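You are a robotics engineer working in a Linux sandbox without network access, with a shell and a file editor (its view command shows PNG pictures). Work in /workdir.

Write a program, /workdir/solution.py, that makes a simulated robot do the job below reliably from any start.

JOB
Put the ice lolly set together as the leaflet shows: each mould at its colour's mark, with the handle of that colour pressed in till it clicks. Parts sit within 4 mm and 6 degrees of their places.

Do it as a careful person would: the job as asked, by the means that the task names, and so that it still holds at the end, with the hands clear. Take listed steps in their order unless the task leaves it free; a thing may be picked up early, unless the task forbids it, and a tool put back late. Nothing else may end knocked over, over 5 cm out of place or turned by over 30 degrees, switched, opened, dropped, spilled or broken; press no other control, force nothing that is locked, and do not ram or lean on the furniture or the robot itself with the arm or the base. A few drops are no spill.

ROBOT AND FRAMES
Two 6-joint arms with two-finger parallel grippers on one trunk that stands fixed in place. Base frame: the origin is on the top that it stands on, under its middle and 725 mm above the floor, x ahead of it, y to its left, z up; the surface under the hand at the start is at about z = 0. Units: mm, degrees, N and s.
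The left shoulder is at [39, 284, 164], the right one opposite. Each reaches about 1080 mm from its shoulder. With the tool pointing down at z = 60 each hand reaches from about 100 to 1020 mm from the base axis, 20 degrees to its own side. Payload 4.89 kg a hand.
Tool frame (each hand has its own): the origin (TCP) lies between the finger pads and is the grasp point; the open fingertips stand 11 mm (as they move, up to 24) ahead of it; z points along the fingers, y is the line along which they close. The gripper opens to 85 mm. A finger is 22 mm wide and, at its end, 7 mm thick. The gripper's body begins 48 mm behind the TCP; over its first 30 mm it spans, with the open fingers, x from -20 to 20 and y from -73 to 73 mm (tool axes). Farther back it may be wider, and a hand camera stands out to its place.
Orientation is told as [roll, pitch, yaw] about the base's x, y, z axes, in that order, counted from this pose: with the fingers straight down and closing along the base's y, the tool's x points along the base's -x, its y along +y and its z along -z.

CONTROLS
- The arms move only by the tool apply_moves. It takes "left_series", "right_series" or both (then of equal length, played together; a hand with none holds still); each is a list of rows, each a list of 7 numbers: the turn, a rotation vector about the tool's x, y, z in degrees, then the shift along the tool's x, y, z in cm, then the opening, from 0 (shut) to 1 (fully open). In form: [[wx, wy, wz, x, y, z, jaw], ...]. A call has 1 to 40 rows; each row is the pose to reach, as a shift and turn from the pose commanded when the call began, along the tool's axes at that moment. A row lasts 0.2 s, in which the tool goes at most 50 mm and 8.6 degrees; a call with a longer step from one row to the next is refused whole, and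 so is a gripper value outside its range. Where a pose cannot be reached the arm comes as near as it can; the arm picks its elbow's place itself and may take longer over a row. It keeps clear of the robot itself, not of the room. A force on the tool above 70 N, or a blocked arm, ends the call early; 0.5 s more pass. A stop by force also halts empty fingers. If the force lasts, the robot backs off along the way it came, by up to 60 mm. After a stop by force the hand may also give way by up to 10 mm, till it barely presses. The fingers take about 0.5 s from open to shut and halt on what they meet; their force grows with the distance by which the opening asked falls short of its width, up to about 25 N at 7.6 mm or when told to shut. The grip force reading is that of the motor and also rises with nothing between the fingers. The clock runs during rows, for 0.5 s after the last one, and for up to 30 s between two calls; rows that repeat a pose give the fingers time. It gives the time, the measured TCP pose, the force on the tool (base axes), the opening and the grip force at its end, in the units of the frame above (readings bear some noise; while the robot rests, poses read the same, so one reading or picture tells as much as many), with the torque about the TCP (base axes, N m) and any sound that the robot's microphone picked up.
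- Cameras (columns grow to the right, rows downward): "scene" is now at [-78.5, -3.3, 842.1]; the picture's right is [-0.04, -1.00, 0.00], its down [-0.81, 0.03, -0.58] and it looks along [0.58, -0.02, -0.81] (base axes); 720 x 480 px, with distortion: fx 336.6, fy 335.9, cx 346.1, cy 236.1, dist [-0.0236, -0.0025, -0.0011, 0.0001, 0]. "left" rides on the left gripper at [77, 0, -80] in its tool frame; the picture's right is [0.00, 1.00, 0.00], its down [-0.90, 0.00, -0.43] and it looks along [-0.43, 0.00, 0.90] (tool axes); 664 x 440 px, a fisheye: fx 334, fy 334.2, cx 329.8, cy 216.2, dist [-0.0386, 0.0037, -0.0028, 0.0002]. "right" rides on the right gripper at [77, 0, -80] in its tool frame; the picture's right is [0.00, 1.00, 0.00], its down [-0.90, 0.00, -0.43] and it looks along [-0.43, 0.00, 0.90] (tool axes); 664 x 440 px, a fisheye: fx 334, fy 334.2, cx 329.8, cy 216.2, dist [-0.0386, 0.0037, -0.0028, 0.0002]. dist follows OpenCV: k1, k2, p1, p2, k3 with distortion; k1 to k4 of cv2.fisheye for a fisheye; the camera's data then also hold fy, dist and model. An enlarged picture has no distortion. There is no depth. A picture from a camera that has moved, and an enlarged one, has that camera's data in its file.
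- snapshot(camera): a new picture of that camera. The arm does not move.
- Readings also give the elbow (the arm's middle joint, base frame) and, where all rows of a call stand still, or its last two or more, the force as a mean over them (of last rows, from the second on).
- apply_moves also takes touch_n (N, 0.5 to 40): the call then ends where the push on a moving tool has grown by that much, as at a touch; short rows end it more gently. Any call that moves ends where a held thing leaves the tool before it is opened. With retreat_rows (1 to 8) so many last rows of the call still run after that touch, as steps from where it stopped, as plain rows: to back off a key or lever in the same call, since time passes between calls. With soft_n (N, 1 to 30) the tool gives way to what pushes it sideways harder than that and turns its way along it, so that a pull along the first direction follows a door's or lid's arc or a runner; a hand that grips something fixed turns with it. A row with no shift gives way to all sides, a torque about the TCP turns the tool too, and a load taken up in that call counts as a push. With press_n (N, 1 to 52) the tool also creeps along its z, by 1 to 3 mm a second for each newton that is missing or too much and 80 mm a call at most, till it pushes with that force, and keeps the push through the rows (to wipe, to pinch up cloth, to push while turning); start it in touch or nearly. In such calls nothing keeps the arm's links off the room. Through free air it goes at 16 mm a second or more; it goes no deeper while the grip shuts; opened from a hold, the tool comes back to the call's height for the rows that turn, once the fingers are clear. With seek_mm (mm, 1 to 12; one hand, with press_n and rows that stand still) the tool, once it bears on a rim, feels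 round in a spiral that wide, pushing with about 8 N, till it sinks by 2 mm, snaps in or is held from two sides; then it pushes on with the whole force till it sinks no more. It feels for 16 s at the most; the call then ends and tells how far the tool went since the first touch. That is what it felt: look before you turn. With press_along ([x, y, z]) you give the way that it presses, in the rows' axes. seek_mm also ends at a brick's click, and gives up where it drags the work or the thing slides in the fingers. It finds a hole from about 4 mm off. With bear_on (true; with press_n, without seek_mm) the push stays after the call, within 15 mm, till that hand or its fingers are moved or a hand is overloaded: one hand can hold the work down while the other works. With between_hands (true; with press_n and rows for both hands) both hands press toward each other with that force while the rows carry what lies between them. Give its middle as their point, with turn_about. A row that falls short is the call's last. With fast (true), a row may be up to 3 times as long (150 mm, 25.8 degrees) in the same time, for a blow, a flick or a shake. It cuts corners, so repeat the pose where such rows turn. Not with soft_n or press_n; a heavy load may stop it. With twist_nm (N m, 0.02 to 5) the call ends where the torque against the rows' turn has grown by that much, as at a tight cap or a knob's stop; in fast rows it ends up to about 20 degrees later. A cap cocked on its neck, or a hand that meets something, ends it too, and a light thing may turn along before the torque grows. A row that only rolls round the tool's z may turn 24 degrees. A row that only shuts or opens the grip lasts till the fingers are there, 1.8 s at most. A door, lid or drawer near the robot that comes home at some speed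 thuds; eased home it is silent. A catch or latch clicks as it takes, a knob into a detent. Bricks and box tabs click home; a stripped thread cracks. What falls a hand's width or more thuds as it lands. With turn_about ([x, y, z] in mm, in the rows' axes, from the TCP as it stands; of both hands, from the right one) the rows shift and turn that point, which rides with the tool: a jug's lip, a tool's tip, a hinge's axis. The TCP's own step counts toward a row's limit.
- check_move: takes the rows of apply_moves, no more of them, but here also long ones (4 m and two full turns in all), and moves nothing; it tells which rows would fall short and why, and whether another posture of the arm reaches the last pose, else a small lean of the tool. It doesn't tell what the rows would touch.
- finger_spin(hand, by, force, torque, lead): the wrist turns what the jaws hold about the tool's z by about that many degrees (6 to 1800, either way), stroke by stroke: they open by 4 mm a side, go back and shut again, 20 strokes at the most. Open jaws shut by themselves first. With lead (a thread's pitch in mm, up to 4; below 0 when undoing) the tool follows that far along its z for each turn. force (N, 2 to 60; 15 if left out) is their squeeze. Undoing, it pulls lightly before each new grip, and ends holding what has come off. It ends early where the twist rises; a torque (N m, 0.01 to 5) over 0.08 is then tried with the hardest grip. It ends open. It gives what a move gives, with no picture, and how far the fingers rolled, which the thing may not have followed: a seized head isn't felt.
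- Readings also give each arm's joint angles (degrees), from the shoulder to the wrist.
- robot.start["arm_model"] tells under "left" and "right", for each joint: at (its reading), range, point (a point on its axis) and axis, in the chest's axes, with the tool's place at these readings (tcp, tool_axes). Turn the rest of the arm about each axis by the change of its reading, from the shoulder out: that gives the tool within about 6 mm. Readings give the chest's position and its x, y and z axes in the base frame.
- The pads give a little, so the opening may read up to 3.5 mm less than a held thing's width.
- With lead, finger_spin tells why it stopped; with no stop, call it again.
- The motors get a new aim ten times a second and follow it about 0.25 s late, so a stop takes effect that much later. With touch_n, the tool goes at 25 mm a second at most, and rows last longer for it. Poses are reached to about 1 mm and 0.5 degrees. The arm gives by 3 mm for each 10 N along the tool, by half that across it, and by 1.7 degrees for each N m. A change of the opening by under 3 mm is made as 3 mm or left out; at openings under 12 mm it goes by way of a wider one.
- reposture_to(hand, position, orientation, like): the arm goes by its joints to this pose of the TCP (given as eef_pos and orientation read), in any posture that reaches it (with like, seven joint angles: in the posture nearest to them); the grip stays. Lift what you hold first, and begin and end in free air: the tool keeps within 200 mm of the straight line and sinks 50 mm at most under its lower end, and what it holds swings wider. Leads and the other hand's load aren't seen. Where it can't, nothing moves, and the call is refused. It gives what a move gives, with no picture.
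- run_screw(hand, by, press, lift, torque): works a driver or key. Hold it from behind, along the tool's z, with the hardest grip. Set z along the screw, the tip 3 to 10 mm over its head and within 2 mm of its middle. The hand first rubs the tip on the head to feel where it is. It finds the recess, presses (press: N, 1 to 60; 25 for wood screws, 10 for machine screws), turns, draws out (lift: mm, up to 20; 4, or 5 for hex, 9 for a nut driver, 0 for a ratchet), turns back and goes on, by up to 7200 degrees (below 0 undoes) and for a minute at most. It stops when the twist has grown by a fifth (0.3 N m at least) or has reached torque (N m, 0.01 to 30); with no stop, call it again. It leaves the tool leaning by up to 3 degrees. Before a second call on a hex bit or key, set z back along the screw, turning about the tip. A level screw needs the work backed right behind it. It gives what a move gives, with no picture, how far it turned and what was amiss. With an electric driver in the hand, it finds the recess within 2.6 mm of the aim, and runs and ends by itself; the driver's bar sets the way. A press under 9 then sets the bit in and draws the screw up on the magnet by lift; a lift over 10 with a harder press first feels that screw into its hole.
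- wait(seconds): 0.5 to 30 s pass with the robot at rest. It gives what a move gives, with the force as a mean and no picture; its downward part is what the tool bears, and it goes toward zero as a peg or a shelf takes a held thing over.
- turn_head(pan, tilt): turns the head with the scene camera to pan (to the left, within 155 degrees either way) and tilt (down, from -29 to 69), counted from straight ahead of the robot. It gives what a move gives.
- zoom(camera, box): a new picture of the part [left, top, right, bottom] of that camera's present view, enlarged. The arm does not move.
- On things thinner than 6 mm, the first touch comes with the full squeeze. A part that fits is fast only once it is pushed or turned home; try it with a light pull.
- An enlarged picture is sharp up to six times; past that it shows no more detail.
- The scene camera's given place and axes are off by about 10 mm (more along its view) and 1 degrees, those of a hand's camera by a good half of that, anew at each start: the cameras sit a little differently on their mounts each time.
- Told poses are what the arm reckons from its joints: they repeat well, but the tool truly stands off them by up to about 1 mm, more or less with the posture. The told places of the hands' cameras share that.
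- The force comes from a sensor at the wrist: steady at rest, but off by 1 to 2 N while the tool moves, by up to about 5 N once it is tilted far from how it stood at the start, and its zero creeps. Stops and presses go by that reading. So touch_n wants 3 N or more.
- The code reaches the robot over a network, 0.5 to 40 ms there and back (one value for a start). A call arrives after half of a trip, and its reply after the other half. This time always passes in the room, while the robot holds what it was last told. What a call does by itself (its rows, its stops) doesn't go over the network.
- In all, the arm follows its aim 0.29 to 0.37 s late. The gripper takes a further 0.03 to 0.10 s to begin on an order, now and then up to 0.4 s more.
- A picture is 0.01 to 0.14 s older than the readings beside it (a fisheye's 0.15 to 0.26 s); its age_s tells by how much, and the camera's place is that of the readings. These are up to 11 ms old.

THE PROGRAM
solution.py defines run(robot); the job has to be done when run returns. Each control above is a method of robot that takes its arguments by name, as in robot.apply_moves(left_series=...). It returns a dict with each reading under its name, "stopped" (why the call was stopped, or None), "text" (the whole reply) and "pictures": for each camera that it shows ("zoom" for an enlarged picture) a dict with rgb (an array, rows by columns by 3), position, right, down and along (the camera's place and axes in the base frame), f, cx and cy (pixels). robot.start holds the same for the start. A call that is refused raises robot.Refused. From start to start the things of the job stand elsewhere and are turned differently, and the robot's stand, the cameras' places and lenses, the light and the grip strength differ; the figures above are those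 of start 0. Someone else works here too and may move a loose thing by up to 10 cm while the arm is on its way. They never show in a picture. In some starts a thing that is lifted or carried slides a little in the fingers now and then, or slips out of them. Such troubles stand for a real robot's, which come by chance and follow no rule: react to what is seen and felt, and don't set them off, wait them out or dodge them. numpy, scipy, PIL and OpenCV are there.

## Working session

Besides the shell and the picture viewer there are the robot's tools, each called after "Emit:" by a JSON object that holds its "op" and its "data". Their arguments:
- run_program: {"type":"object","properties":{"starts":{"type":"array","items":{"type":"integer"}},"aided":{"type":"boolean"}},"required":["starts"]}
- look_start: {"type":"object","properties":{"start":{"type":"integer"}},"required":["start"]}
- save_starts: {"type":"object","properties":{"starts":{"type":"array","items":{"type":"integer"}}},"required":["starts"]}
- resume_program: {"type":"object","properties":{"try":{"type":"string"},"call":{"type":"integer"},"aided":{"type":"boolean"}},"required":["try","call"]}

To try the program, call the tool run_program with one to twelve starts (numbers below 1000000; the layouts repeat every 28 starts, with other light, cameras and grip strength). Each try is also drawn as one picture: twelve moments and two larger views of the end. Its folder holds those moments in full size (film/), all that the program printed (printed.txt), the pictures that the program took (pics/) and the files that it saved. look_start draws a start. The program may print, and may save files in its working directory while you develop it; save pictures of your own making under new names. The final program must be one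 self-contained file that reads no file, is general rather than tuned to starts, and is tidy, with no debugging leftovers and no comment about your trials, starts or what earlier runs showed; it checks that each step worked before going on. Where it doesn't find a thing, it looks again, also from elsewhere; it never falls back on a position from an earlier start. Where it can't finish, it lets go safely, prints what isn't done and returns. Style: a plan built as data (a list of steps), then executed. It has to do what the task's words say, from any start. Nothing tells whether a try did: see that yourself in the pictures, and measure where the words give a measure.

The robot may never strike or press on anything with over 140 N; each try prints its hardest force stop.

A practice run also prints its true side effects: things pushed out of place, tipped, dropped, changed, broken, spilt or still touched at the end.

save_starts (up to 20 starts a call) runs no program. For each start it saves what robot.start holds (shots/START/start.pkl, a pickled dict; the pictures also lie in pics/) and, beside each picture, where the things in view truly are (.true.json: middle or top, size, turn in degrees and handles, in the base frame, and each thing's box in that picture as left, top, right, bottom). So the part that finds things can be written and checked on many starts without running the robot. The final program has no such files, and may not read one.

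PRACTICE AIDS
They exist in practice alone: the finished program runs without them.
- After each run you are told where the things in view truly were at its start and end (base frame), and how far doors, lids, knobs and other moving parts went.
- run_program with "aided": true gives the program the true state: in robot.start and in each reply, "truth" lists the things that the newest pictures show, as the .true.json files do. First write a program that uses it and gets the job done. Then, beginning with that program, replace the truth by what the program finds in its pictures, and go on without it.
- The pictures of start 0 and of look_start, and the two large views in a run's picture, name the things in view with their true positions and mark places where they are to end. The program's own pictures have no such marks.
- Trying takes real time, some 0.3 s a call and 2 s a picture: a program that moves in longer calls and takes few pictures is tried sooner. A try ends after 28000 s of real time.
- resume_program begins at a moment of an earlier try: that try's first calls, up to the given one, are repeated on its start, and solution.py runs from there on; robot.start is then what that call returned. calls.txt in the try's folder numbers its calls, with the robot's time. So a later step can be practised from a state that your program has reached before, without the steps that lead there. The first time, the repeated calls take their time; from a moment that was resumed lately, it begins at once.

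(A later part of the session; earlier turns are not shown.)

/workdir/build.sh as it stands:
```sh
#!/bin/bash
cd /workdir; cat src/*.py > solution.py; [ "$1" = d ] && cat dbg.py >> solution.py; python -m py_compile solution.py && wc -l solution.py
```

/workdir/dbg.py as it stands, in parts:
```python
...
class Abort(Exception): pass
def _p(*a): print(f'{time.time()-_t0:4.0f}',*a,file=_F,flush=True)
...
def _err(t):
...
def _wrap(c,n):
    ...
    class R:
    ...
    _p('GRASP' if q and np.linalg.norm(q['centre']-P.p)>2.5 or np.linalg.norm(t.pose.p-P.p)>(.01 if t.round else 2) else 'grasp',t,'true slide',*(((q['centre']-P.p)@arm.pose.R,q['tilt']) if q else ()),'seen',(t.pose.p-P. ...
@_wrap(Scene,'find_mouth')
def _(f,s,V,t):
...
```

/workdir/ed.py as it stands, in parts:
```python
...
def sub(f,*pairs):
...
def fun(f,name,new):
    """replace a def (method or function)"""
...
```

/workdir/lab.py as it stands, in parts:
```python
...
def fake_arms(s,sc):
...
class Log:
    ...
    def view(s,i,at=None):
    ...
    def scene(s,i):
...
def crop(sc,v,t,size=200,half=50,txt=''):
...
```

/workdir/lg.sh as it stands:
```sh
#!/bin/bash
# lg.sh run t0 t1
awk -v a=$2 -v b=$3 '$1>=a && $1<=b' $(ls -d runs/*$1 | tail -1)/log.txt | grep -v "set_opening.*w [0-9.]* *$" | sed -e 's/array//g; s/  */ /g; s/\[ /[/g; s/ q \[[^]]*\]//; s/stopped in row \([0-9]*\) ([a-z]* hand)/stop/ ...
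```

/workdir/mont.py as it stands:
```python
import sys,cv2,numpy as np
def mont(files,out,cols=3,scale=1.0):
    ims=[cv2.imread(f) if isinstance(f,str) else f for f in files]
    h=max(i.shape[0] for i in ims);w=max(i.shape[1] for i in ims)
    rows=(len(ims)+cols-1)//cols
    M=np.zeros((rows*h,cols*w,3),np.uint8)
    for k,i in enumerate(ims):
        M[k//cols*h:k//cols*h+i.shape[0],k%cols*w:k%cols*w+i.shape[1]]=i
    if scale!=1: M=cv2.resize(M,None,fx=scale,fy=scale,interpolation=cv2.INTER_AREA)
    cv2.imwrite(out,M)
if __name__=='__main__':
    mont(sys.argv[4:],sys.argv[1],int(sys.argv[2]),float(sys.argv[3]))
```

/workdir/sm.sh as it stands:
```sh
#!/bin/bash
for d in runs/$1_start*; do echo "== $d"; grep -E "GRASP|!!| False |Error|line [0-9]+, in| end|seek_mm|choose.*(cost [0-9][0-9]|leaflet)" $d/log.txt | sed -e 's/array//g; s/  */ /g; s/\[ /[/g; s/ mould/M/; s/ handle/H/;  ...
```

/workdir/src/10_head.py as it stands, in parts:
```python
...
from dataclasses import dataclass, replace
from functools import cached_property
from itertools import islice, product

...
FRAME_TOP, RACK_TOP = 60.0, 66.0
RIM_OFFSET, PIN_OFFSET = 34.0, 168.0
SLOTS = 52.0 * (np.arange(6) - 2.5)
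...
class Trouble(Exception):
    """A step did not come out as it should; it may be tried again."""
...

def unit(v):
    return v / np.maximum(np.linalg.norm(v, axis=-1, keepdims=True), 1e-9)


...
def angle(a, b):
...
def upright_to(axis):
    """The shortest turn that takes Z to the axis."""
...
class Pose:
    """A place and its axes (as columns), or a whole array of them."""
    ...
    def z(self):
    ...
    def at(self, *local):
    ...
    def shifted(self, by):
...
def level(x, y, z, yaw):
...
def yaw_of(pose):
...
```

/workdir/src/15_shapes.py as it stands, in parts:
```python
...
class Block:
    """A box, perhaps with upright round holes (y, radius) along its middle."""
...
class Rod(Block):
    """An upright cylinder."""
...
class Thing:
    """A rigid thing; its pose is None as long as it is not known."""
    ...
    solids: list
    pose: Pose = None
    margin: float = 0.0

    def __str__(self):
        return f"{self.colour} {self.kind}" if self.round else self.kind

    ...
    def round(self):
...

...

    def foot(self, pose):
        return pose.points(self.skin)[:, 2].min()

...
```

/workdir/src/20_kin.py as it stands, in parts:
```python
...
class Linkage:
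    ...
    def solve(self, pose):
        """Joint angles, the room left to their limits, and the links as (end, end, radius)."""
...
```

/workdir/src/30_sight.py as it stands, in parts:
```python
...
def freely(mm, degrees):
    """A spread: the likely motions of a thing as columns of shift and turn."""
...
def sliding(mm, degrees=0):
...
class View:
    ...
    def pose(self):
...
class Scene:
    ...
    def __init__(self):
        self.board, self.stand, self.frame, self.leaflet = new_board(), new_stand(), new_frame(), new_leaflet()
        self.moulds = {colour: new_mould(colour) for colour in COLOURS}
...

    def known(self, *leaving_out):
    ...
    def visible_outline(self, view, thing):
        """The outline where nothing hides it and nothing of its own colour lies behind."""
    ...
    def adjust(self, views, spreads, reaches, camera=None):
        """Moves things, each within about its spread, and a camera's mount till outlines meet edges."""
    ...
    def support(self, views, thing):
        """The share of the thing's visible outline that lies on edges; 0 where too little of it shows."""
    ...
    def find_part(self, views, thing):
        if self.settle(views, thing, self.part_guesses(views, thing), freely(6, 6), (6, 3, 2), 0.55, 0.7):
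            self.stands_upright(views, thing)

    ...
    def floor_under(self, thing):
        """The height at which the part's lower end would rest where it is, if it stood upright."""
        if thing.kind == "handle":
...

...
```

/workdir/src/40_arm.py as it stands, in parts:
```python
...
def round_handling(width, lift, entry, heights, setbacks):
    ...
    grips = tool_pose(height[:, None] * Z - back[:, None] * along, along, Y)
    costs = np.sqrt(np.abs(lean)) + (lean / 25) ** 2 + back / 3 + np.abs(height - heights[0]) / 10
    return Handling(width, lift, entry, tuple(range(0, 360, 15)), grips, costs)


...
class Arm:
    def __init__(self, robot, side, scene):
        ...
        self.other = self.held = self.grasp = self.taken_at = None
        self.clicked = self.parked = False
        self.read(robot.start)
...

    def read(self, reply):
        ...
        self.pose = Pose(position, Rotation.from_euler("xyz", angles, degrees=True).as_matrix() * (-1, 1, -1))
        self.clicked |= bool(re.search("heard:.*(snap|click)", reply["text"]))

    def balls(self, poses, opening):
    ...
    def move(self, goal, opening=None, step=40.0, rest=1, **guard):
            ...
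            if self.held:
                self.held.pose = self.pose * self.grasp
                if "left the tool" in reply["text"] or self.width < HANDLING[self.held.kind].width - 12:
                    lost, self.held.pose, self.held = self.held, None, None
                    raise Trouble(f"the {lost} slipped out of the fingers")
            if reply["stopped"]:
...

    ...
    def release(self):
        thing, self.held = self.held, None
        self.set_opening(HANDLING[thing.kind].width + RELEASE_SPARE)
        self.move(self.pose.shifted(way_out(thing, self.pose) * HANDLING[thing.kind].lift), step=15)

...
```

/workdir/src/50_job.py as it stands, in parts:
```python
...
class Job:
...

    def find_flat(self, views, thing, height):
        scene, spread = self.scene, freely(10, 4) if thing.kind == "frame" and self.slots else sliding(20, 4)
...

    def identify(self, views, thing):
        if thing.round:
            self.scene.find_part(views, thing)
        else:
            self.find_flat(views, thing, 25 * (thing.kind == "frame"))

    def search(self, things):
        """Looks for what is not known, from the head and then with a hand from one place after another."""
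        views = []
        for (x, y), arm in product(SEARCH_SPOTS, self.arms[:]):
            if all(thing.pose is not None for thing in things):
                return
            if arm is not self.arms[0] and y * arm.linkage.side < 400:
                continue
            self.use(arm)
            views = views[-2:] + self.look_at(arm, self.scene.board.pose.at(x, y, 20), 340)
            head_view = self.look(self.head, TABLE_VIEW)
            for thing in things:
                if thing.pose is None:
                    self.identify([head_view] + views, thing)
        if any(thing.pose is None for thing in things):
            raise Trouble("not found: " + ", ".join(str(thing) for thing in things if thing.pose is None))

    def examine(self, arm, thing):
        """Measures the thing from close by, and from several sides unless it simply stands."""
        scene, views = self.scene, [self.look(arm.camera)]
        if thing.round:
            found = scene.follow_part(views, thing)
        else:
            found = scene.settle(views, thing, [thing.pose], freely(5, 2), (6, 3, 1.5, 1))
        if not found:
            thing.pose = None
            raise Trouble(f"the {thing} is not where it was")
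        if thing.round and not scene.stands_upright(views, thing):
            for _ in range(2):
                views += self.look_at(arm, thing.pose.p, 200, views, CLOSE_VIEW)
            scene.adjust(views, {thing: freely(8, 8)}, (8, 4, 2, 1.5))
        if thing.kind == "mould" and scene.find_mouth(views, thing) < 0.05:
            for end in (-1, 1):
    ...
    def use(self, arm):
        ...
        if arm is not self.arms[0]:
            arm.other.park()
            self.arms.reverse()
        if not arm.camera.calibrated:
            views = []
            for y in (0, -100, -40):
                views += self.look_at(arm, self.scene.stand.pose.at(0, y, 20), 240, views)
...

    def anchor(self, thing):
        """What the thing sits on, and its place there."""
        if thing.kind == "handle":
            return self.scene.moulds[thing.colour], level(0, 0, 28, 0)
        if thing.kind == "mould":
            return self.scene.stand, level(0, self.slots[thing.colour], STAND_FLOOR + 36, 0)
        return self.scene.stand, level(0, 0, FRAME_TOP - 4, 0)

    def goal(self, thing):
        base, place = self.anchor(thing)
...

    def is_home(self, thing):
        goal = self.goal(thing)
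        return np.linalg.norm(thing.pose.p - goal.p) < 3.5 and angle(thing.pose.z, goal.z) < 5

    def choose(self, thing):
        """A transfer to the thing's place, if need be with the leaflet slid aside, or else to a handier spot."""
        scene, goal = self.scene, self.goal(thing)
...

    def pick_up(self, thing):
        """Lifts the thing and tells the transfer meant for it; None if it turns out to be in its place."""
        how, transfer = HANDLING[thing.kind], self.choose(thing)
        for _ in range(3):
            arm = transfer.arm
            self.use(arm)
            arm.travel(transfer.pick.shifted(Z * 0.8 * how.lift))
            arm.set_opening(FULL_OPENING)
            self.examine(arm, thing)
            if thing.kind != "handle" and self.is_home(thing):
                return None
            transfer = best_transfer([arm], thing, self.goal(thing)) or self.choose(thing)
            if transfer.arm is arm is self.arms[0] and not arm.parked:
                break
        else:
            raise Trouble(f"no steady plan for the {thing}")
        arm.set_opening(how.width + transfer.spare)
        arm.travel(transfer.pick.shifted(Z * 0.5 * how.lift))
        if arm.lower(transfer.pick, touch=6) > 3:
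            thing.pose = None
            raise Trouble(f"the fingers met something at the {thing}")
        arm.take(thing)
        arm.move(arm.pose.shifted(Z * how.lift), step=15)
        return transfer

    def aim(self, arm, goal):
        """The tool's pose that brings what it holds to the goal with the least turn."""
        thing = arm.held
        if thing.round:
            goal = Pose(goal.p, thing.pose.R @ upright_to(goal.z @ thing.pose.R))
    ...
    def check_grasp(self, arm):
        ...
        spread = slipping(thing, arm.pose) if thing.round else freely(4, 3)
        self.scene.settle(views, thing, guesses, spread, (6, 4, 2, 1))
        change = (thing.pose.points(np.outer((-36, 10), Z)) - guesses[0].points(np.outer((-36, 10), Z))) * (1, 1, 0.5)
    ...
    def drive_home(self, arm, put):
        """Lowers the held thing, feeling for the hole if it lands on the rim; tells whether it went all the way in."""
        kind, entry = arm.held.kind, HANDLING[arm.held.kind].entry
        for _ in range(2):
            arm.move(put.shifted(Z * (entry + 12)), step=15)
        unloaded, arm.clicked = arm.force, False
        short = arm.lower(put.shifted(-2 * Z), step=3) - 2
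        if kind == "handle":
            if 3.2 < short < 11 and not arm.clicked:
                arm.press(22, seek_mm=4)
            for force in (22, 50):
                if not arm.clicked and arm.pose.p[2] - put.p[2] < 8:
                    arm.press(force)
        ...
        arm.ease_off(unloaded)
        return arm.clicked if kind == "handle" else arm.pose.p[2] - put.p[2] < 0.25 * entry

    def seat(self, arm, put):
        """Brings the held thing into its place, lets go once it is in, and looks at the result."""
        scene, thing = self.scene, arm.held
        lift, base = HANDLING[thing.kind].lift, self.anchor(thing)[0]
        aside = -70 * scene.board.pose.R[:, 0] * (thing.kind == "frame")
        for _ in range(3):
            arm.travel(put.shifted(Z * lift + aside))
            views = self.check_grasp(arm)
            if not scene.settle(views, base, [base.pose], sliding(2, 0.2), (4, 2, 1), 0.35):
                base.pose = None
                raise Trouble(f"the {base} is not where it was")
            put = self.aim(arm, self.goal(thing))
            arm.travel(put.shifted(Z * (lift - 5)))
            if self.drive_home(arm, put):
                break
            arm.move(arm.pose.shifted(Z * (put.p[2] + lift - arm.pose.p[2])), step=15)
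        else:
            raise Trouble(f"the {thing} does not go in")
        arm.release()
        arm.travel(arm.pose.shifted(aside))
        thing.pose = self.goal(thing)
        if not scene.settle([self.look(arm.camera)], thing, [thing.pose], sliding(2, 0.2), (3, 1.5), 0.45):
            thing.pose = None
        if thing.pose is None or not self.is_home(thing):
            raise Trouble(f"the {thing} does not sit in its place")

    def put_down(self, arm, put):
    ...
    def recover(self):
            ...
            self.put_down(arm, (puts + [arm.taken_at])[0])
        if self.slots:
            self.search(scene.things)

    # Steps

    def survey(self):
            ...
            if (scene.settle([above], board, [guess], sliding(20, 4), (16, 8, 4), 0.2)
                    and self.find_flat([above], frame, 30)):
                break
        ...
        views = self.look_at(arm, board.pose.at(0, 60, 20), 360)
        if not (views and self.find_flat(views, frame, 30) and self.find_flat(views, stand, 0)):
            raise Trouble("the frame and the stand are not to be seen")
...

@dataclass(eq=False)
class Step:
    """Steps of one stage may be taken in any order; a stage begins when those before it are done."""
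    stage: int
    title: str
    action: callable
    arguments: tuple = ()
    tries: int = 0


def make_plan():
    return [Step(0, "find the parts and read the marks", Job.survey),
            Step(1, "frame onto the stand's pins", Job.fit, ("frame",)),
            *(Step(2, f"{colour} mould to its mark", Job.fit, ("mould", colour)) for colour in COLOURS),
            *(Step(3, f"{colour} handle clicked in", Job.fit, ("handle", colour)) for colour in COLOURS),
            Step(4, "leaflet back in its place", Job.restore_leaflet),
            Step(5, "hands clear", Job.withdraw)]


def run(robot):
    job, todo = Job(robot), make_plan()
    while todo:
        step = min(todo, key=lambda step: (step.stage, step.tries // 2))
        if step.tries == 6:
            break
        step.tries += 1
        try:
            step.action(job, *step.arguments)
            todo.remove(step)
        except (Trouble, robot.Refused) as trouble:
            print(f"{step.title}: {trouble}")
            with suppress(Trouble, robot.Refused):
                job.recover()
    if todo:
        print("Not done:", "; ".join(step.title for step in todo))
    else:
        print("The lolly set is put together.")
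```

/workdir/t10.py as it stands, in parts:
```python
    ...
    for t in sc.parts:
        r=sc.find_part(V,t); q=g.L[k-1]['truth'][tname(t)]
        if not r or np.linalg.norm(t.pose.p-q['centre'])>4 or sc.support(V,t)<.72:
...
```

```bash
cd /workdir && sed -i 's/r=sc.find_part(V,t);/sc.find_part(V,t); r=t.pose is not None;/' t10.py && cat > t11.py <<'E'
exec(open('/workdir/lab.py').read())
ims=[]
for n in sys.argv[1:]:
    g=Log(n); seen=set()
    for i,e in enumerate(g.L):
        if e['tag']=='check_grasp' and 'handle' in e['held'] and e['held'] not in seen:
            seen.add(e['held']); sc=g.scene(i); v=g.view(i); t=sc.by[e['held']]; ims.append(crop(sc,v,t,260,48,f'{i} {sc.support([v],t):.2f} {len(sc.visible_outline(v,t)[0])}'))
mont(ims,'m.png',6)
E
python t11.py 017_start6 017_start8; ./lg.sh 017_start8 315 342; ./lg.sh 017_start5 100 134
```

```text
 315 r lower [389.9 -280.7 77. ] d [-0.2 0.3 0.1] tilt 0 F [0.3 0.1 0.1] w 55.2 {'touch_n': 6} 
 320 r pick_up [389.7 -280.4 173.3] d [-0.2 0. -0.7] tilt 0 F [0.6 -0.2 -0.8] w 34.4 
 323 r travel [550.5 43.5 183. ] d [2.1 0.1 -0.9] tilt 0 F [0.6 -0.4 -0.9] w 34.4 
 324 # check_grasp [35] True 0.85 blue mould: err [-0.3 0.2 -0.3] tilt 0.1/0
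 324 grasp blue mould true slide [0.1 -0.1 -0.2] 0 seen [0. 0. 0.] 0.0
 324 # seat [35] True 0.76 stand: err [0.7 -1.7] tilt 0.0/0 yaw 0.08
 325 r travel [550.4 41.6 178.3] d [-0.3 -0.5 0.3] tilt 0 F [0.7 0.2 -0.4] w 34.4 
 326 r drive_home [550.4 41.6 137.3] d [-0.1 0.9 -0.3] tilt 0 F [0.6 -0.3 -0.6] w 34.4 
 327 r drive_home [550.4 41.6 137.3] d [-0.4 -0.1 -0.1] tilt 0 F [0.5 0. -0.5] w 34.4 
 330 r lower [550.4 41.6 85.3] d [0.1 0. 36.2] tilt 0 F [0.4 0.1 0.4] w 34.4 {'touch_n': 8.0} ['stop: touch; the commanded pose now l']
 341 r press [550.5 41.6 121.5] d [-2.1 2.4 -34. ] tilt 0 F [0.6 0. 0.1] w 34.1 {'press_n': 10, 'seek_mm': 4} ['the right tool went since the first touch: [-2.1, 2.3, -33.9]', 'stop: it sank and bears again, or is held from two si
 100 l lower [650. -285.9 65. ] d [-0.2 -0.1 -0.8] tilt 15 F [1.2 0.2 0.8] w 55.2 {'touch_n': 6} 
 104 l pick_up [649.7 -286. 160.6] d [-0.3 0.3 -0.3] tilt 15 F [1.3 -0.5 0.1] w 34.4 
 107 l travel [504.2 -81.4 183. ] d [-0.6 -0.4 0.1] tilt 15 F [1.3 -0.4 -0.3] w 34.4 
 108 # check_grasp [12] True 0.88 red mould: err [-0. -0.1 0.8] tilt 0.7/0
 108 grasp red mould true slide [-0.1 0. 0.6] 0 seen [0. 0. 0.] 0.0
 108 # seat [12] True 0.79 stand: err [-1.3 0.1] tilt 0.0/0 yaw -0.03
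 109 l travel [504.5 -80.8 177.6] d [0.1 -0. -0.1] tilt 15 F [1.3 -0.6 0.4] w 34.4 
 111 l drive_home [504.5 -80.8 136.6] d [0.9 -0.2 0. ] tilt 15 F [1.6 0. 0.9] w 34.4 
 112 l drive_home [504.5 -80.8 136.6] d [-0.2 -0.1 0.1] tilt 15 F [1.3 0. 0.7] w 34.4 
 115 l lower [504.5 -80.8 84.6] d [-0.3 -0.1 35.9] tilt 15 F [1.5 -0.5 1.3] w 34.4 {'touch_n': 8.0} ['stop: touch; the commanded pose now li']
 133 l press [504.2 -80.9 120.5] d [1.5 1.6 -34. ] tilt 15 F [1.4 -0.2 1.9] w 34.4 {'press_n': 10, 'seek_mm': 4} ['the left tool went since the first touch: [1.4, 1.8, -33.8]', 'stop: it sank and bears again, or is held from two s
```

View /workdir/m.png

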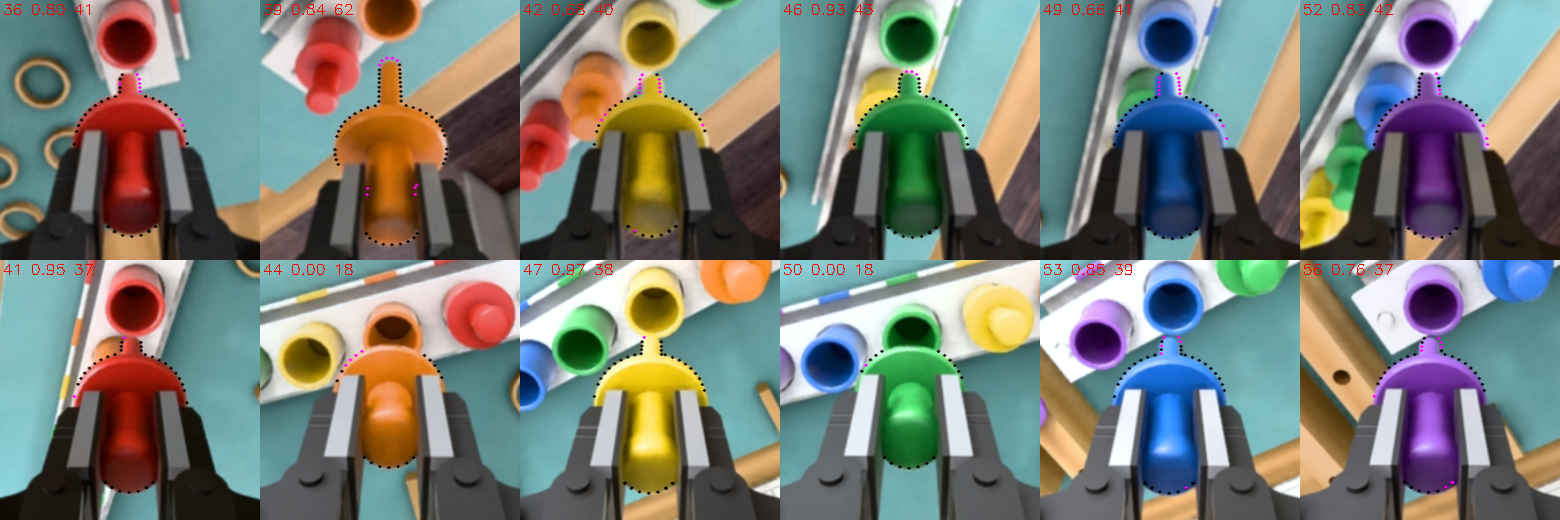

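```bash
cd /workdir && cat > t12.py <<'E'
exec(open('/workdir/lab.py').read())
def f(x): return f'{x.arm.side[0].upper()}{angle(x.pick.z,-Z):.0f}>{angle(x.put.z,-Z):.0f}/{x.cost:.0f}' if x else 'XXX'
g=Log('017_start1'); k=len(g.L)-1; sc=g.scene(k); L,R=fake_arms(1,sc)
for a in (L,R): a.pose=Pose(*g.L[k]['tool'][a.side][:2])
R.rest=R.pose; print('L rest',L.rest.p,'R',R.rest.p,R.linkage.solve(R.rest)[0])
t=sc.by['red mould']; goal=sc.stand.pose*level(0,-130,58,0); print(t.pose.p,t.pose.z)
H=HANDLING['mould']
for rep in range(2):
  for a in (L,R):
    c=a.holds(t,t.pose,H.grips,10)[1]; d=a.holds(t,goal,H.grips,12)[1]; ln=np.degrees(np.arctan2(H.grips.z[:,0],-H.grips.z[:,2])).round().astype(int)
    print(a.side,'pick',sorted(set(ln[np.isfinite(c)].tolist())),'put',sorted(set(ln[np.isfinite(d)].tolist())))
  print(f(best_relay(sc,[L,R],t,goal)))
  L.park()
E
python t12.py
```

```text
L rest [522.9 202.5 288.5] R [ 284.1 -195.5  632. ] [ 20.1 -10.3  52.3  42.3  90.1 -13.7]
[ 684.4 -318.     9.9] [ 0.7 -0.7  0. ]
left pick [] put [-90, -75, -60, -45, -30, -15, 0, 15, 30, 45, 60]
right pick [] put [-45, -30, 30, 45]
XXX
left pick [] put [-90, -75, -60, -45, -30, -15, 0, 15, 30, 45, 60]
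right pick [] put [-45, -30, 30, 45]
XXX
```

```bash
cd /workdir && ./lg.sh 017_start8 296 312; python - <<'E'
from ed import *
sub('15','''    pose: Pose = None
    margin: float = 0.0
''','''    pose: Pose = None
    last_pose: Pose = None
    margin: float = 0.0
    clicked: bool = False
''','''    def foot(self, pose):''','''    def lose(self):
        self.last_pose, self.pose = self.pose or self.last_pose, None

    def foot(self, pose):''')
fun('15','new_frame','''
def new_frame(seated=False):
    """Over the white stand its holes show only by their shade."""
    holes = [(y, 18.5) for y in SLOTS] + [(y, 5.75) for y in (-PIN_OFFSET, PIN_OFFSET)]
    shades = [Rod("dark", 18.5, 4, 4.1, y=y) for y in SLOTS if seated]
    return Thing("frame", "white", [Block("white", (0, 0, 0), (25, 180, 4), holes)] + shades)
''')
fun('30','stands_upright','''
    def comes_to_rest(self, views, thing):
        """Tries the part as standing or lying straight on what is under it; keeps that where it fits about as well."""
        axes = [Z, -Z, thing.pose.z * (1, 1, 0)] if thing.kind == "mould" else [Z]
        axis = min(axes, key=lambda axis: angle(axis, thing.pose.z))
        straight = Pose(thing.pose.p, upright_to(axis))
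        sight = sum(unit(thing.pose.p - view.pose.p) for view in views)
        drop = self.floor_under(thing) - thing.foot(straight)
        if angle(axis, thing.pose.z) > 8 or abs(drop) > 9:
            return False
        enough = max(0.5, self.support(views, thing) - 0.15)
        return self.settle(views, thing, [straight.shifted(drop * sight / sight[2])], sliding(5, 2), (4, 2, 1.5), enough)
''')
sub('30','self.stands_upright(views, thing)','self.comes_to_rest(views, thing)','''would rest where it is, if it stood upright.''','''would rest where it is.''')
sub('40','''(lean / 25) ** 2 + back / 3''','''(lean / 25) ** 2 + 3 * (lean < 0) + back / 3''',
'''        self.clicked = self.parked = False''','''        self.parked = False''',
'''        self.clicked |= bool(re.search("heard:.*(snap|click)", reply["text"]))
''','',
'''                self.held.pose = self.pose * self.grasp
''','''                self.held.pose = self.pose * self.grasp
                self.held.clicked |= bool(guard and re.search("heard:.*(snap|click)", reply["text"]))
''','''                    lost, self.held.pose, self.held = self.held, None, None
                    raise Trouble(f"the {lost} slipped out of the fingers")''','''                    thing, self.held = self.held, None
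                    raise Lost(thing, "slipped out of the fingers")''',
'''            thing.pose = None
            raise Trouble(f"the fingers missed the {thing}")''','''            raise Lost(thing, "is not between the fingers")''')
sub('10','''def unit(v):''','''class Lost(Trouble):
    """A thing is not where it was taken to be, and has to be looked for."""

    def __init__(self, thing, how):
        super().__init__(f"the {thing} {how}")
        thing.lose()


def unit(v):''')
fun('50','find_flat','''
    def find_flat(self, views, thing, heights, guesses=()):
        """Looks for the frame or the stand: first at the guesses, then anywhere at these heights."""
        scene, board = self.scene, self.scene.board.pose
        spread = freely(10, 4) if thing is scene.frame and self.slots else sliding(20, 4)
        patterns = (scene.flat_guess(view, thing, height, board.p, yaw_of(board) + np.arange(-90, 90, 3))
                    for view, height in product(views, heights))
        return scene.settle(views, thing, chain(guesses, patterns), spread, (10, 6, 3, 2), 0.45 if self.slots else 0.25)
''')
fun('50','identify','''
    def identify(self, views, thing):
        scene, before = self.scene, [thing.last_pose] if thing.last_pose else []
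        if thing.round:
            if not scene.settle(views, thing, before, sliding(3), (4, 2), 0.65):
                scene.find_part(views, thing)
        elif thing is scene.frame:
            on_stand = [self.goal(thing).shifted(rise * Z) for rise in (0, 14, -26) if scene.stand.pose]
            thing.solids = new_frame().solids
            if self.find_flat(views, thing, (25, FRAME_TOP - 4), before + on_stand):
                thing.solids = new_frame(seated=thing.pose.p[2] > 45).solids
        elif thing is scene.stand:
            under_frame = [level(*pose.p[:2], 0, yaw_of(pose)) for pose in [scene.frame.pose] if pose]
            self.find_flat(views, thing, (0,), before + under_frame)
''')
fun('50','search','''
    def search(self, things):
        """Looks for those not known: from the head, and with a hand where they were and then all over the table."""
        views, missing = [], [thing for thing in things if thing.pose is None]
        spots = [thing.last_pose.p for thing in missing[:2] if thing.last_pose]
        for spot in spots + [self.scene.board.pose.at(x, y, 0) for x, y in SEARCH_SPOTS]:
            for arm in self.arms[:] if missing else ():
                self.use(arm)
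                new = self.look_at(arm, spot * (1, 1, 0) + 20 * Z, 330, views[-1:])
                if new:
                    views = views[-2:] + new
                    seen = [self.look(self.head, TABLE_VIEW)] + views
                    for thing in missing:
                        self.identify(seen, thing)
                    missing = [thing for thing in missing if thing.pose is None]
                    break
        if missing:
            raise Trouble("not found: " + ", ".join(map(str, missing)))

    def catch_up(self):
        """Glances over the table from the head, and looks for whatever is no longer where it was."""
        scene, view = self.scene, self.look(self.head, TABLE_VIEW)
        moved = [thing for thing in scene.known(scene.board)
                 if len(scene.visible_outline(view, thing)[0]) > 60 and scene.support([view], thing) < 0.15]
        if scene.leaflet in moved or scene.leaflet.pose is None:
            self.arms[0].park()
            self.find_leaflet([self.look(self.head, TABLE_VIEW)])
        for thing in moved:
            if thing is not scene.leaflet:
                thing.lose()
        self.search(moved)
''')
fun('50','examine','''
    def examine(self, arm, thing, views):
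        """Measures the thing from close by, and from more sides unless it simply stands."""
        scene = self.scene
        if not thing.round:
            if not scene.settle(views, thing, [thing.pose], freely(5, 2), (6, 3, 1.5, 1)):
                raise Lost(thing, "is not where it was")
            return
        if not scene.follow_part(views, thing):
            raise Lost(thing, "is not where it was")
        if thing.pose.z[2] < 0.5 or not scene.comes_to_rest(views, thing):
            for _ in range(2):
                views += self.look_at(arm, thing.pose.p, 200, views, CLOSE_VIEW)
            scene.adjust(views, {thing: freely(8, 8)}, (8, 4, 2, 1.5))
            scene.comes_to_rest(views, thing)
        if thing.kind == "mould" and scene.find_mouth(views, thing) < 0.05:
            for end in (-1, 1):
                views += self.look_at(arm, thing.pose.at(0, 0, 90 * end), 170, views)
            scene.find_mouth(views, thing)
''')
fun('50','anchor','''
    def anchor(self, thing):
        """What the thing sits on, and its place there."""
        if thing.kind == "handle":
            return self.scene.moulds[thing.colour], level(0, 0, 28, 0)
        if thing.kind == "mould":
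            return self.scene.frame, level(0, self.slots[thing.colour], 2, 0)
        return self.scene.stand, level(0, 0, FRAME_TOP - 4, 0)
''')
fun('50','is_home','''
    def is_home(self, thing):
        goal = self.goal(thing)
        return (np.linalg.norm((thing.pose.p - goal.p) * (1, 1, 0.6)) < 3.5 and (thing.clicked or thing.kind != "handle")
                and angle(thing.pose.z, goal.z) < (6 if thing.round else 1.2))
''')
fun('50','pick_up','''
    def pick_up(self, thing):
        """Lifts the thing and tells the transfer meant for it; None if it turns out to be in its place."""
        if thing.pose.z[2] < 0.9:
            views = self.look_at(self.arms[0], thing.pose.p, 230, box=CLOSE_VIEW)
            if views:
                self.examine(self.arms[0], thing, views)
        how, transfer = HANDLING[thing.kind], self.choose(thing)
        for _ in range(3):
            arm = transfer.arm
            self.use(arm)
            arm.travel(transfer.pick.shifted(Z * 0.8 * how.lift))
            arm.set_opening(FULL_OPENING)
            self.examine(arm, thing, [self.look(arm.camera)])
            if self.is_home(thing):
                return None
            transfer = best_transfer([arm], thing, transfer.goal) or self.choose(thing)
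            if transfer.arm is arm is self.arms[0] and not arm.parked:
                break
        else:
            raise Trouble(f"no steady plan for the {thing}")
        arm.set_opening(how.width + transfer.spare)
        arm.travel(transfer.pick.shifted(Z * 0.5 * how.lift))
        if arm.lower(transfer.pick, touch=6) > 3:
            raise Lost(thing, "is in the way of the fingers")
        arm.take(thing)
        arm.move(arm.pose.shifted(Z * how.lift), step=15)
        return transfer
''')
fun('50','seat','''
    def seat(self, arm, put):
        """Brings the held thing into its place, lets go once it is in, and looks at the result."""
        scene, thing = self.scene, arm.held
        lift, base = HANDLING[thing.kind].lift, self.anchor(thing)[0]
        aside = -70 * scene.board.pose.R[:, 0] * (thing is scene.frame)
        for _ in range(3):
            clear_view = np.outer((0, -25), unit(put.R[:, 0] * (1, 1, 0)))
            arm.travel_to_best(put.shifted(Z * lift + aside + clear_view), np.array([4, 0]))
            views = self.check_grasp(arm)
            if not scene.settle(views, base, [base.pose], sliding(2, 0.2), (4, 2, 1), 0.35):
                raise Lost(base, "is not where it was")
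            put = self.aim(arm, self.goal(thing))
            arm.travel(put.shifted(Z * (lift - 5)))
            if self.drive_home(arm, put):
                break
            arm.move(arm.pose.shifted(Z * (put.p[2] + lift - arm.pose.p[2])), step=15)
        else:
            raise Trouble(f"the {thing} does not go in")
        arm.release()
        thing.pose, scene.frame.solids = self.goal(thing), new_frame(seated=True).solids
        arm.travel(arm.pose.shifted(aside))
        seen = scene.settle([self.look(arm.camera)], thing, [thing.pose], sliding(2, 0.2), (3, 1.5), 0.45)
        if not (seen and self.is_home(thing)):
            raise Lost(thing, "does not sit in its place")
''')
fun('50','fit','''
    def fit(self, thing):
        """Brings the frame, a mould or a handle to its place."""
        self.catch_up()
        for _ in range(4):
            self.search([self.scene.stand, self.scene.frame, self.anchor(thing)[0], thing])
            transfer = not self.is_home(thing) and self.pick_up(thing)
            if not transfer:
                return
            if np.linalg.norm(transfer.goal.p - self.goal(thing).p) < 10:
                return self.seat(transfer.arm, transfer.put)
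            transfer.arm.travel(transfer.put.shifted(Z * HANDLING[thing.kind].lift))
            self.check_grasp(transfer.arm)
            self.put_down(transfer.arm, self.aim(transfer.arm, transfer.goal))
        raise Trouble(f"the {thing} cannot be turned the right way up")

    def inspect(self):
        """Looks the whole set over from above, and puts right what is not in its place."""
        scene = self.scene
        self.search(scene.things)
        views = self.look_at(self.arms[0], scene.frame.pose.p, 300) or [self.look(self.head, TABLE_VIEW)]
        for handle in scene.handles.values():
            if not scene.settle(views, handle, [handle.pose], sliding(2), (3, 1.5), 0.4):
                handle.lose()
        for thing in [scene.frame] + scene.parts:
            if thing.pose is None or not self.is_home(thing):
                self.fit(thing)
''')
sub('50','''        unloaded, arm.clicked = arm.force, False
''','''        unloaded = arm.force
''','kind, entry = arm.held.kind, HANDLING[arm.held.kind].entry','thing, entry = arm.held, HANDLING[arm.held.kind].entry','''        if kind == "handle":
            if 3.2 < short < 11 and not arm.clicked:''','''        if thing.kind == "handle":
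            if 3.2 < short < 11 and not thing.clicked:''','if not arm.clicked and','if not thing.clicked and','return arm.clicked if kind == "handle"','return thing.clicked if thing.kind == "handle"',
'self.find_flat([above], frame, 30)','self.find_flat([above], frame, (30,))','self.find_flat(views, frame, 30) and self.find_flat(views, stand, 0)','self.find_flat(views, frame, (30,)) and self.find_flat(views, stand, (0,))',
'''        arm.other.park()
        self.search(scene.parts)
        self.calibrate(arm, views)
''','''        arm.other.park()
        self.search(scene.parts)
        self.calibrate(arm, views)
        arm.park()
''','guesses, spread, (6, 4, 2, 1))','guesses, spread, (4, 2, 1), plenty=0.6)','''        if self.slots:
            self.search(scene.things)
''','''        if self.slots:
            self.catch_up()
            self.search(scene.things)
''')
p='src/50_job.py'; s=open(p).read(); s=s[:s.index('@dataclass(eq=False)\nclass Step')]+'''@dataclass(eq=False)
class Step:
    """Steps of one stage may be taken in any order; a stage begins when those before it are done."""
    stage: int
    title: str
    action: callable
    tries: int = 0


FIND, FRAME, MOULDS, HANDLES, INSPECT, TIDY, WITHDRAW = range(7)
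MOST_TRIES = 6


def make_plan(job):
    scene = job.scene
    return [Step(FIND, "find the parts and read the marks", job.survey),
            Step(FRAME, "frame onto the stand's pins", partial(job.fit, scene.frame)),
            *(Step(MOULDS, f"{mould} to its mark", partial(job.fit, mould)) for mould in scene.moulds.values()),
            *(Step(HANDLES, f"{handle} clicked in", partial(job.fit, handle)) for handle in scene.handles.values()),
            Step(INSPECT, "look the set over", job.inspect),
            Step(TIDY, "leaflet back in its place", job.restore_leaflet),
            Step(WITHDRAW, "hands clear", job.withdraw)]


def run(robot):
    job = Job(robot)
    todo, undone = make_plan(job), []
    while todo:
        step = min(todo, key=lambda step: (step.stage, step.tries // 2))
        if step.tries == MOST_TRIES or (undone and undone[0].stage < step.stage < TIDY):
            undone.append(step)
            todo.remove(step)
            continue
        step.tries += 1
        try:
            step.action()
            todo.remove(step)
        except (Trouble, robot.Refused) as trouble:
            print(f"{step.title}: {trouble}")
            with suppress(Trouble, robot.Refused):
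                job.recover()
    if undone:
        print("Not done:", "; ".join(step.title for step in undone))
    else:
        print("The lolly set is put together.")
'''
open(p,'w').write(s)
sub('10','import cached_property','import cached_property, partial','import islice','import chain, islice')
sub('dbg.py',"@_wrap(Scene,'find_mouth')","@_wrap(Thing,'lose')\ndef _(f,s): _p('!! lose',sys._getframe(2).f_code.co_name,_err(s)); f(s)\n@_wrap(Scene,'find_mouth')")
E
./build.sh d
```

```text
 296 # follow_part [31] True 0.98 blue mould: err [-0.2 -0.2 0.8] tilt 1.0/0
 296 # stands_upright [31] True 0.95 blue mould: err [-0. -0.3 0. ] tilt 0.0/0
 296 # mouth 0.18 blue mould: err [-0. -0.3 0. ] tilt 0.0/0
 297 r travel [390. -280.3 125. ] d [-0.3 -0.6 0.9] tilt 0 F [0.5 -0.5 0.3] w 54.9 
 299 r lower [390. -280.3 77. ] d [-0.1 0.1 -0.2] tilt 0 F [0.3 -0.4 0.1] w 54.9 {'touch_n': 6} 
 303 r pick_up [389.9 -280.2 172.9] d [0.4 -0.2 -17.7] tilt 0 F [0.4 -0.2 -0.7] w 0.0 ['TROUBLE the blue mould slipped out of the fingers']
 303 !! TROUBLE the blue mould slipped out of the fingers
 305 r lower [390.2 -280.4 180. ] d [0.2 0. 0.4] tilt 0 F [0.3 -0.1 -0.9] w 12.1 {'touch_n': 25} 
 307 r travel [497.7 -47.4 272.1] d [-0.4 0.5 -0.1] tilt 0 F [0.3 -0.4 -0.3] w 12.1 
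 308 # find_part [33, 32] True 0.91 blue mould: err [0.4 -0.4 -1.2] tilt 0.2/0
 308 # stands_upright [33, 32] True 0.88 blue mould: err [0.9 0.1 0. ] tilt 0.0/0
 308 == choose blue mould right 0>0 cost 1 [550.5 43.5 58. ]
 310 r travel [390.9 -280.9 153.8] d [0.1 -0.5 0.3] tilt 0 F [0.5 0. -0.2] w 12.1 
 311 # follow_part [34] True 0.99 blue mould: err [-0.3 0.5 0.8] tilt 0.9/0
 312 # stands_upright [34] True 0.99 blue mould: err [-0.1 0.3 0. ] tilt 0.0/0
 312 # mouth 0.18 blue mould: err [-0.1 0.3 0. ] tilt 0.0/0
1588 solution.py
```

Emit:
{"op": "run_program", "data": {"starts": [1,9,14,15], "aided": true}}

```text
start 1: the program ran to its end; ended at 604 s after 322 calls; force stops 0; side effects: none; picture: runs/018_start1/film.png
truly, at the start (base frame, mm): lolly frame middle [269.0, -71.0, 30.0], turned 135.0 degrees; red lolly mould middle [679.0, -313.0, 17.0], turned -136.0 degrees; orange lolly mould middle [590.0, -340.0, 36.0], turned 134.0 degrees; yellow lolly mould middle [477.0, -173.0, 48.0], turned 135.0 degrees; green lolly mould middle [424.0, -226.0, 48.0], turned 135.0 degrees; blue lolly mould middle [474.0, -276.0, 48.0], turned 135.0 degrees; purple lolly mould middle [527.0, -223.0, 48.0], turned 135.0 degrees; red lolly handle middle [187.0, 95.0, 64.0], turned 135.0 degrees; orange lolly handle middle [255.0, 255.0, 64.0], turned 135.0 degrees; yellow lolly handle middle [198.0, 198.0, 64.0], turned 135.0 degrees; green lolly handle middle [301.0, 209.0, 64.0], turned 135.0 degrees; blue lolly handle middle [141.0, 141.0, 64.0], turned 135.0 degrees; purple lolly handle middle [244.0, 152.0, 64.0], turned 135.0 degrees; lolly stand middle [414.0, 11.0, 39.0], turned 135.0 degrees; lolly leaflet middle [169.0, -243.0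, 133.0], turned 134.0 degrees; lolly board middle [389.0, -35.0, 33.0], turned 135.0 degrees
truly, at the end (base frame, mm): lolly frame middle [414.0, 11.0, 56.0], turned 135.0 degrees; red lolly mould middle [505.0, -83.0, 58.0], turned -30.0 degrees; orange lolly mould middle [470.0, -44.0, 58.0], turned 119.0 degrees; yellow lolly mould middle [433.0, -7.0, 58.0], turned 150.0 degrees; green lolly mould middle [395.0, 29.0, 58.0], turned 149.0 degrees; blue lolly mould middle [359.0, 66.0, 58.0], turned 149.0 degrees; purple lolly mould middle [322.0, 104.0, 58.0], turned 150.0 degrees; red lolly handle middle [505.0, -83.0, 86.0], turned 151.0 degrees; orange lolly handle middle [470.0, -44.0, 86.0], turned 106.0 degrees; yellow lolly handle middle [433.0, -7.0, 86.0], turned 120.0 degrees; green lolly handle middle [395.0, 29.0, 86.0], turned 119.0 degrees; blue lolly handle middle [359.0, 66.0, 86.0], turned 150.0 degrees; purple lolly handle middle [322.0, 104.0, 86.0], turned 135.0 degrees
frame onto the stand's pins: the frame does not sit in its place
The lolly set is put together.

start 9: the program ran to its end; ended at 654 s after 349 calls; force stops 0; side effects: none; picture: runs/018_start9/film.png
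truly, at the start (base frame, mm): lolly frame middle [390.0, -40.0, 30.0], turned 90.0 degrees; red lolly mould middle [526.0, -486.0, 18.0], turned 5.0 degrees; orange lolly mould middle [390.0, -400.0, 48.0], turned 90.0 degrees; yellow lolly mould middle [479.0, -219.0, 48.0], turned -18.0 degrees; green lolly mould middle [390.0, -260.0, 48.0], turned 90.0 degrees; blue lolly mould middle [390.0, -330.0, 48.0], turned 90.0 degrees; purple lolly mould middle [510.0, -315.0, 48.0], turned -107.0 degrees; red lolly handle middle [450.0, 135.0, 64.0], turned 90.0 degrees; orange lolly handle middle [610.0, 200.0, 64.0], turned 90.0 degrees; yellow lolly handle middle [530.0, 200.0, 64.0], turned 90.0 degrees; green lolly handle middle [610.0, 135.0, 64.0], turned 90.0 degrees; blue lolly handle middle [450.0, 200.0, 64.0], turned 90.0 degrees; purple lolly handle middle [530.0, 135.0, 64.0], turned 90.0 degrees; lolly board middle [500.0, -100.0, 33.0], turned 90.0 degrees; lolly stand middle [550.0, -85.0, 39.0], turned 90.0 degrees; lolly leaflet middle [168.0, -36.0, 133.0], turned 86.0 degrees
truly, at the end (base frame, mm): lolly frame middle [550.0, -86.0, 56.0], turned 90.0 degrees; red lolly mould middle [549.0, -214.0, 58.0], turned 70.0 degrees; orange lolly mould middle [549.0, -163.0, 58.0], turned 104.0 degrees; yellow lolly mould middle [550.0, -110.0, 58.0], turned -10.0 degrees; green lolly mould middle [549.0, -60.0, 58.0], turned 120.0 degrees; blue lolly mould middle [548.0, -7.0, 58.0], turned 135.0 degrees; purple lolly mould middle [549.0, 45.0, 58.0], turned -77.0 degrees; red lolly handle middle [549.0, -214.0, 86.0], turned 60.0 degrees; orange lolly handle middle [549.0, -163.0, 86.0], turned 60.0 degrees; yellow lolly handle middle [550.0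, -110.0, 86.0], turned 59.0 degrees; green lolly handle middle [549.0, -60.0, 86.0], turned 91.0 degrees; blue lolly handle middle [548.0, -7.0, 86.0], turned 72.0 degrees; purple lolly handle middle [549.0, 45.0, 86.0], turned 90.0 degrees
orange mould to its mark: the frame is not where it was
The lolly set is put together.

start 14: the program ran to its end; ended at 359 s after 159 calls; force stops 0; side effects: lolly mould yellow is still touched; picture: runs/018_start14/film.png
truly, at the start (base frame, mm): lolly frame middle [390.0, 10.0, 30.0], turned 90.0 degrees; red lolly mould middle [443.0, -441.0, 17.0], turned 0.0 degrees; orange lolly mould middle [390.0, -350.0, 48.0], turned 90.0 degrees; yellow lolly mould middle [465.0, -210.0, 48.0], turned 90.0 degrees; green lolly mould middle [390.0, -210.0, 48.0], turned 90.0 degrees; blue lolly mould middle [390.0, -280.0, 48.0], turned 90.0 degrees; purple lolly mould middle [465.0, -280.0, 48.0], turned 90.0 degrees; red lolly handle middle [450.0, 185.0, 64.0], turned 90.0 degrees; orange lolly handle middle [610.0, 250.0, 64.0], turned 90.0 degrees; yellow lolly handle middle [530.0, 250.0, 64.0], turned 90.0 degrees; green lolly handle middle [610.0, 185.0, 64.0], turned 90.0 degrees; blue lolly handle middle [450.0, 250.0, 64.0], turned 90.0 degrees; purple lolly handle middle [530.0, 185.0, 64.0], turned 90.0 degrees; lolly stand middle [550.0, -35.0, 39.0], turned 90.0 degrees; lolly board middle [500.0, -50.0, 33.0], turned 90.0 degrees; lolly leaflet middle [168.0, -92.0, 133.0], turned 90.0 degrees
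truly, at the end (base frame, mm): lolly frame middle [549.0, -34.0, 56.0], turned 90.0 degrees; red lolly mould middle [549.0, -165.0, 58.0], turned 30.0 degrees; orange lolly mould middle [430.0, 11.0, 48.0], turned 105.0 degrees; yellow lolly mould middle [567.0, -78.0, 155.0], turned 105.0 degrees; green lolly mould middle [390.0, -210.0, 48.0], turned 90.0 degrees; blue lolly mould middle [390.0, -280.0, 48.0], turned 90.0 degrees; purple lolly mould middle [465.0, -280.0, 48.0], turned 90.0 degrees; red lolly handle middle [450.0, 185.0, 64.0], turned 90.0 degrees; orange lolly handle middle [610.0, 250.0, 64.0], turned 90.0 degrees; yellow lolly handle middle [530.0, 250.0, 64.0], turned 90.0 degrees; green lolly handle middle [610.0, 185.0, 64.0], turned 90.0 degrees; blue lolly handle middle [450.0, 250.0, 64.0], turned 90.0 degrees; purple lolly handle middle [530.0, 185.0, 64.0], turned 90.0 degrees; lolly stand middle [550.0, -35.0, 39.0], turned 90.0 degrees; lolly board middle [500.0, -50.0, 33.0], turned 90.0 degrees; lolly leaflet middle [169.0, -2.0, 133.0], turned 91.0 degrees
frame onto the stand's pins: the frame does not sit in its place
orange mould to its mark: the frame is not where it was
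orange mould to its mark: the frame is not where it was
yellow mould to its mark: the frame is not where it was
ABORT

start 15: the program ran to its end; ended at 428 s after 193 calls; force stops 0; side effects: none; picture: runs/018_start15/film.png
truly, at the start (base frame, mm): lolly frame middle [390.0, 10.0, 30.0], turned 90.0 degrees; red lolly mould middle [508.0, -462.0, 18.0], turned -175.0 degrees; orange lolly mould middle [390.0, -350.0, 48.0], turned 90.0 degrees; yellow lolly mould middle [465.0, -210.0, 48.0], turned 90.0 degrees; green lolly mould middle [390.0, -210.0, 48.0], turned 90.0 degrees; blue lolly mould middle [390.0, -280.0, 48.0], turned 90.0 degrees; purple lolly mould middle [465.0, -280.0, 48.0], turned 90.0 degrees; red lolly handle middle [450.0, 185.0, 64.0], turned 90.0 degrees; orange lolly handle middle [610.0, 250.0, 64.0], turned 90.0 degrees; yellow lolly handle middle [530.0, 250.0, 64.0], turned 90.0 degrees; green lolly handle middle [610.0, 185.0, 64.0], turned 90.0 degrees; blue lolly handle middle [450.0, 250.0, 64.0], turned 90.0 degrees; purple lolly handle middle [530.0, 185.0, 64.0], turned 90.0 degrees; lolly leaflet middle [182.0, -128.0, 133.0], turned 91.0 degrees; lolly board middle [500.0, -50.0, 33.0], turned 90.0 degrees; lolly stand middle [550.0, -35.0, 39.0], turned 90.0 degrees
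truly, at the end (base frame, mm): lolly frame middle [550.0, -34.0, 56.0], turned 90.0 degrees; red lolly mould middle [508.0, -462.0, 18.0], turned -175.0 degrees; orange lolly mould middle [551.0, -112.0, 58.0], turned 105.0 degrees; yellow lolly mould middle [550.0, -60.0, 58.0], turned 96.0 degrees; green lolly mould middle [551.0, -9.0, 58.0], turned 105.0 degrees; blue lolly mould middle [549.0, 45.0, 58.0], turned -16.0 degrees; purple lolly mould middle [551.0, 96.0, 58.0], turned 120.0 degrees; red lolly handle middle [450.0, 185.0, 64.0], turned 90.0 degrees; orange lolly handle middle [610.0, 250.0, 64.0], turned 90.0 degrees; yellow lolly handle middle [530.0, 250.0, 64.0], turned 90.0 degrees; green lolly handle middle [610.0, 185.0, 64.0], turned 90.0 degrees; blue lolly handle middle [450.0, 250.0, 64.0], turned 90.0 degrees; purple lolly handle middle [530.0, 185.0, 64.0], turned 90.0 degrees
red mould to its mark: the right arm has no free way
red mould to its mark: the right arm has no free way
blue mould to its mark: the blue mould slipped out of the fingers
red mould to its mark: the right arm has no free way
ABORT
```

```bash
cd /workdir && ./sm.sh 018
```

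```text
== runs/018_start1
 110 # seat [11] False 0.42 frame: err [-1.1 -0.4 -0. ] tilt 0.0/0 yaw -0.18
 110 !! lose __init__ frame: err [-1.1 -0.4 -0. ] tilt 0.0/0 yaw -0.18
 110 !! TROUBLE the frame does not sit in its place
 144 == choose redM left 30>30 cost 68 [296.1 -41.8 29.4]
 205 == choose redM left 45>44 cost 17 [504.9 -81.5 58. ]
 246 GRASP redM  [-0.2 -0.5 0.5] 1 seen [0.1 -0. 1.8] 1.8
 610 end
== runs/018_start14
 116 # seat [10] False 0.19 frame: err [-0.1 -0.1 -0. ] tilt 0.0/0 yaw 0.01
 116 !! lose __init__ frame: err [-0.1 -0.1 -0. ] tilt 0.0/0 yaw 0.01
 116 !! TROUBLE the frame does not sit in its place
 182 == choose redM right 60>30 cost 18 [549.4 -164.1 58.2]
 239 !! MOVED leaflet [164.0, -3.0, 133.0] [169.0, -2.0, 133.0] 0
 291 r seek [-1.3, -1.6, -34.1]
 319 # seat [36] False 0.16 frame: err [1.1 0.9 1.2] tilt 0.4/0 yaw 0.04
 319 !! lose __init__ frame: err [1.1 0.9 1.2] tilt 0.4/0 yaw 0.04
 319 !! TROUBLE the frame is not where it was
 349 # seat [42] False 0.10 frame: err [-0.3 0.1 1.7] tilt 1.9/0 yaw 0.04
 349 !! lose __init__ frame: err [-0.3 0.1 1.7] tilt 1.9/0 yaw 0.04
 349 !! TROUBLE the frame is not where it was
 379 # seat [48] False 0.22 frame: err [-0.2 0. 1.7] tilt 2.4/0 yaw 0.02
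 379 !! lose __init__ frame: err [-0.2 0. 1.7] tilt 2.4/0 yaw 0.02
 379 !! TROUBLE the frame is not where it was
 379 end
== runs/018_start15
 161 == choose redM right 15>75 cost 41 [550. -164.3 58. ]
 185 !! TROUBLE the right arm has no free way
 224 == choose redM right 15>75 cost 40 [550.5 -163.5 58. ]
 227 !! TROUBLE the right arm has no free way
 354 !! lose __init__ blueM: err [144.1 250. 103. ] tilt 0.2/0
 354 !! TROUBLE the blueM slipped out of the fingers
 358 # identify [42, 41] False blueM: None true ([493.0, -98.0, 48.0], 0)
 403 l seek [-1.5, -1.8, -34.2]
 452 == choose redM right 60>30 cost 19 [548.3 -164.1 58. ]
 459 !! TROUBLE the right arm has no free way
 459 end
== runs/018_start9
 163 == choose redM right 60>30 cost 18 [549.6 -215.6 58. ]
 259 # seat [30] False 0.24 frame: err [0.2 -0.9 -0. ] tilt 0.0/0 yaw -0.22
 259 !! lose __init__ frame: err [0.2 -0.9 -0. ] tilt 0.0/0 yaw -0.22
 259 !! TROUBLE the frame is not where it was
 463 == choose orangeH right 30>30 cost 14 [549.8 -163.1 87.2]
 501 == choose yellowH left 0>0 cost 11 [550.7 -110.5 86.8]
 591 GRASP blueH  [-0.6 1.3 -0.8] 2 seen [-1.3 0. -0.6] 1.9
 640 # inspect [78] False 0.00 purpleH: err [-0.1 -0.8 -0.3] tilt 0.4/0
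 640 !! lose inspect purpleH: err [-0.1 -0.8 -0.3] tilt 0.4/0
 657 end
```

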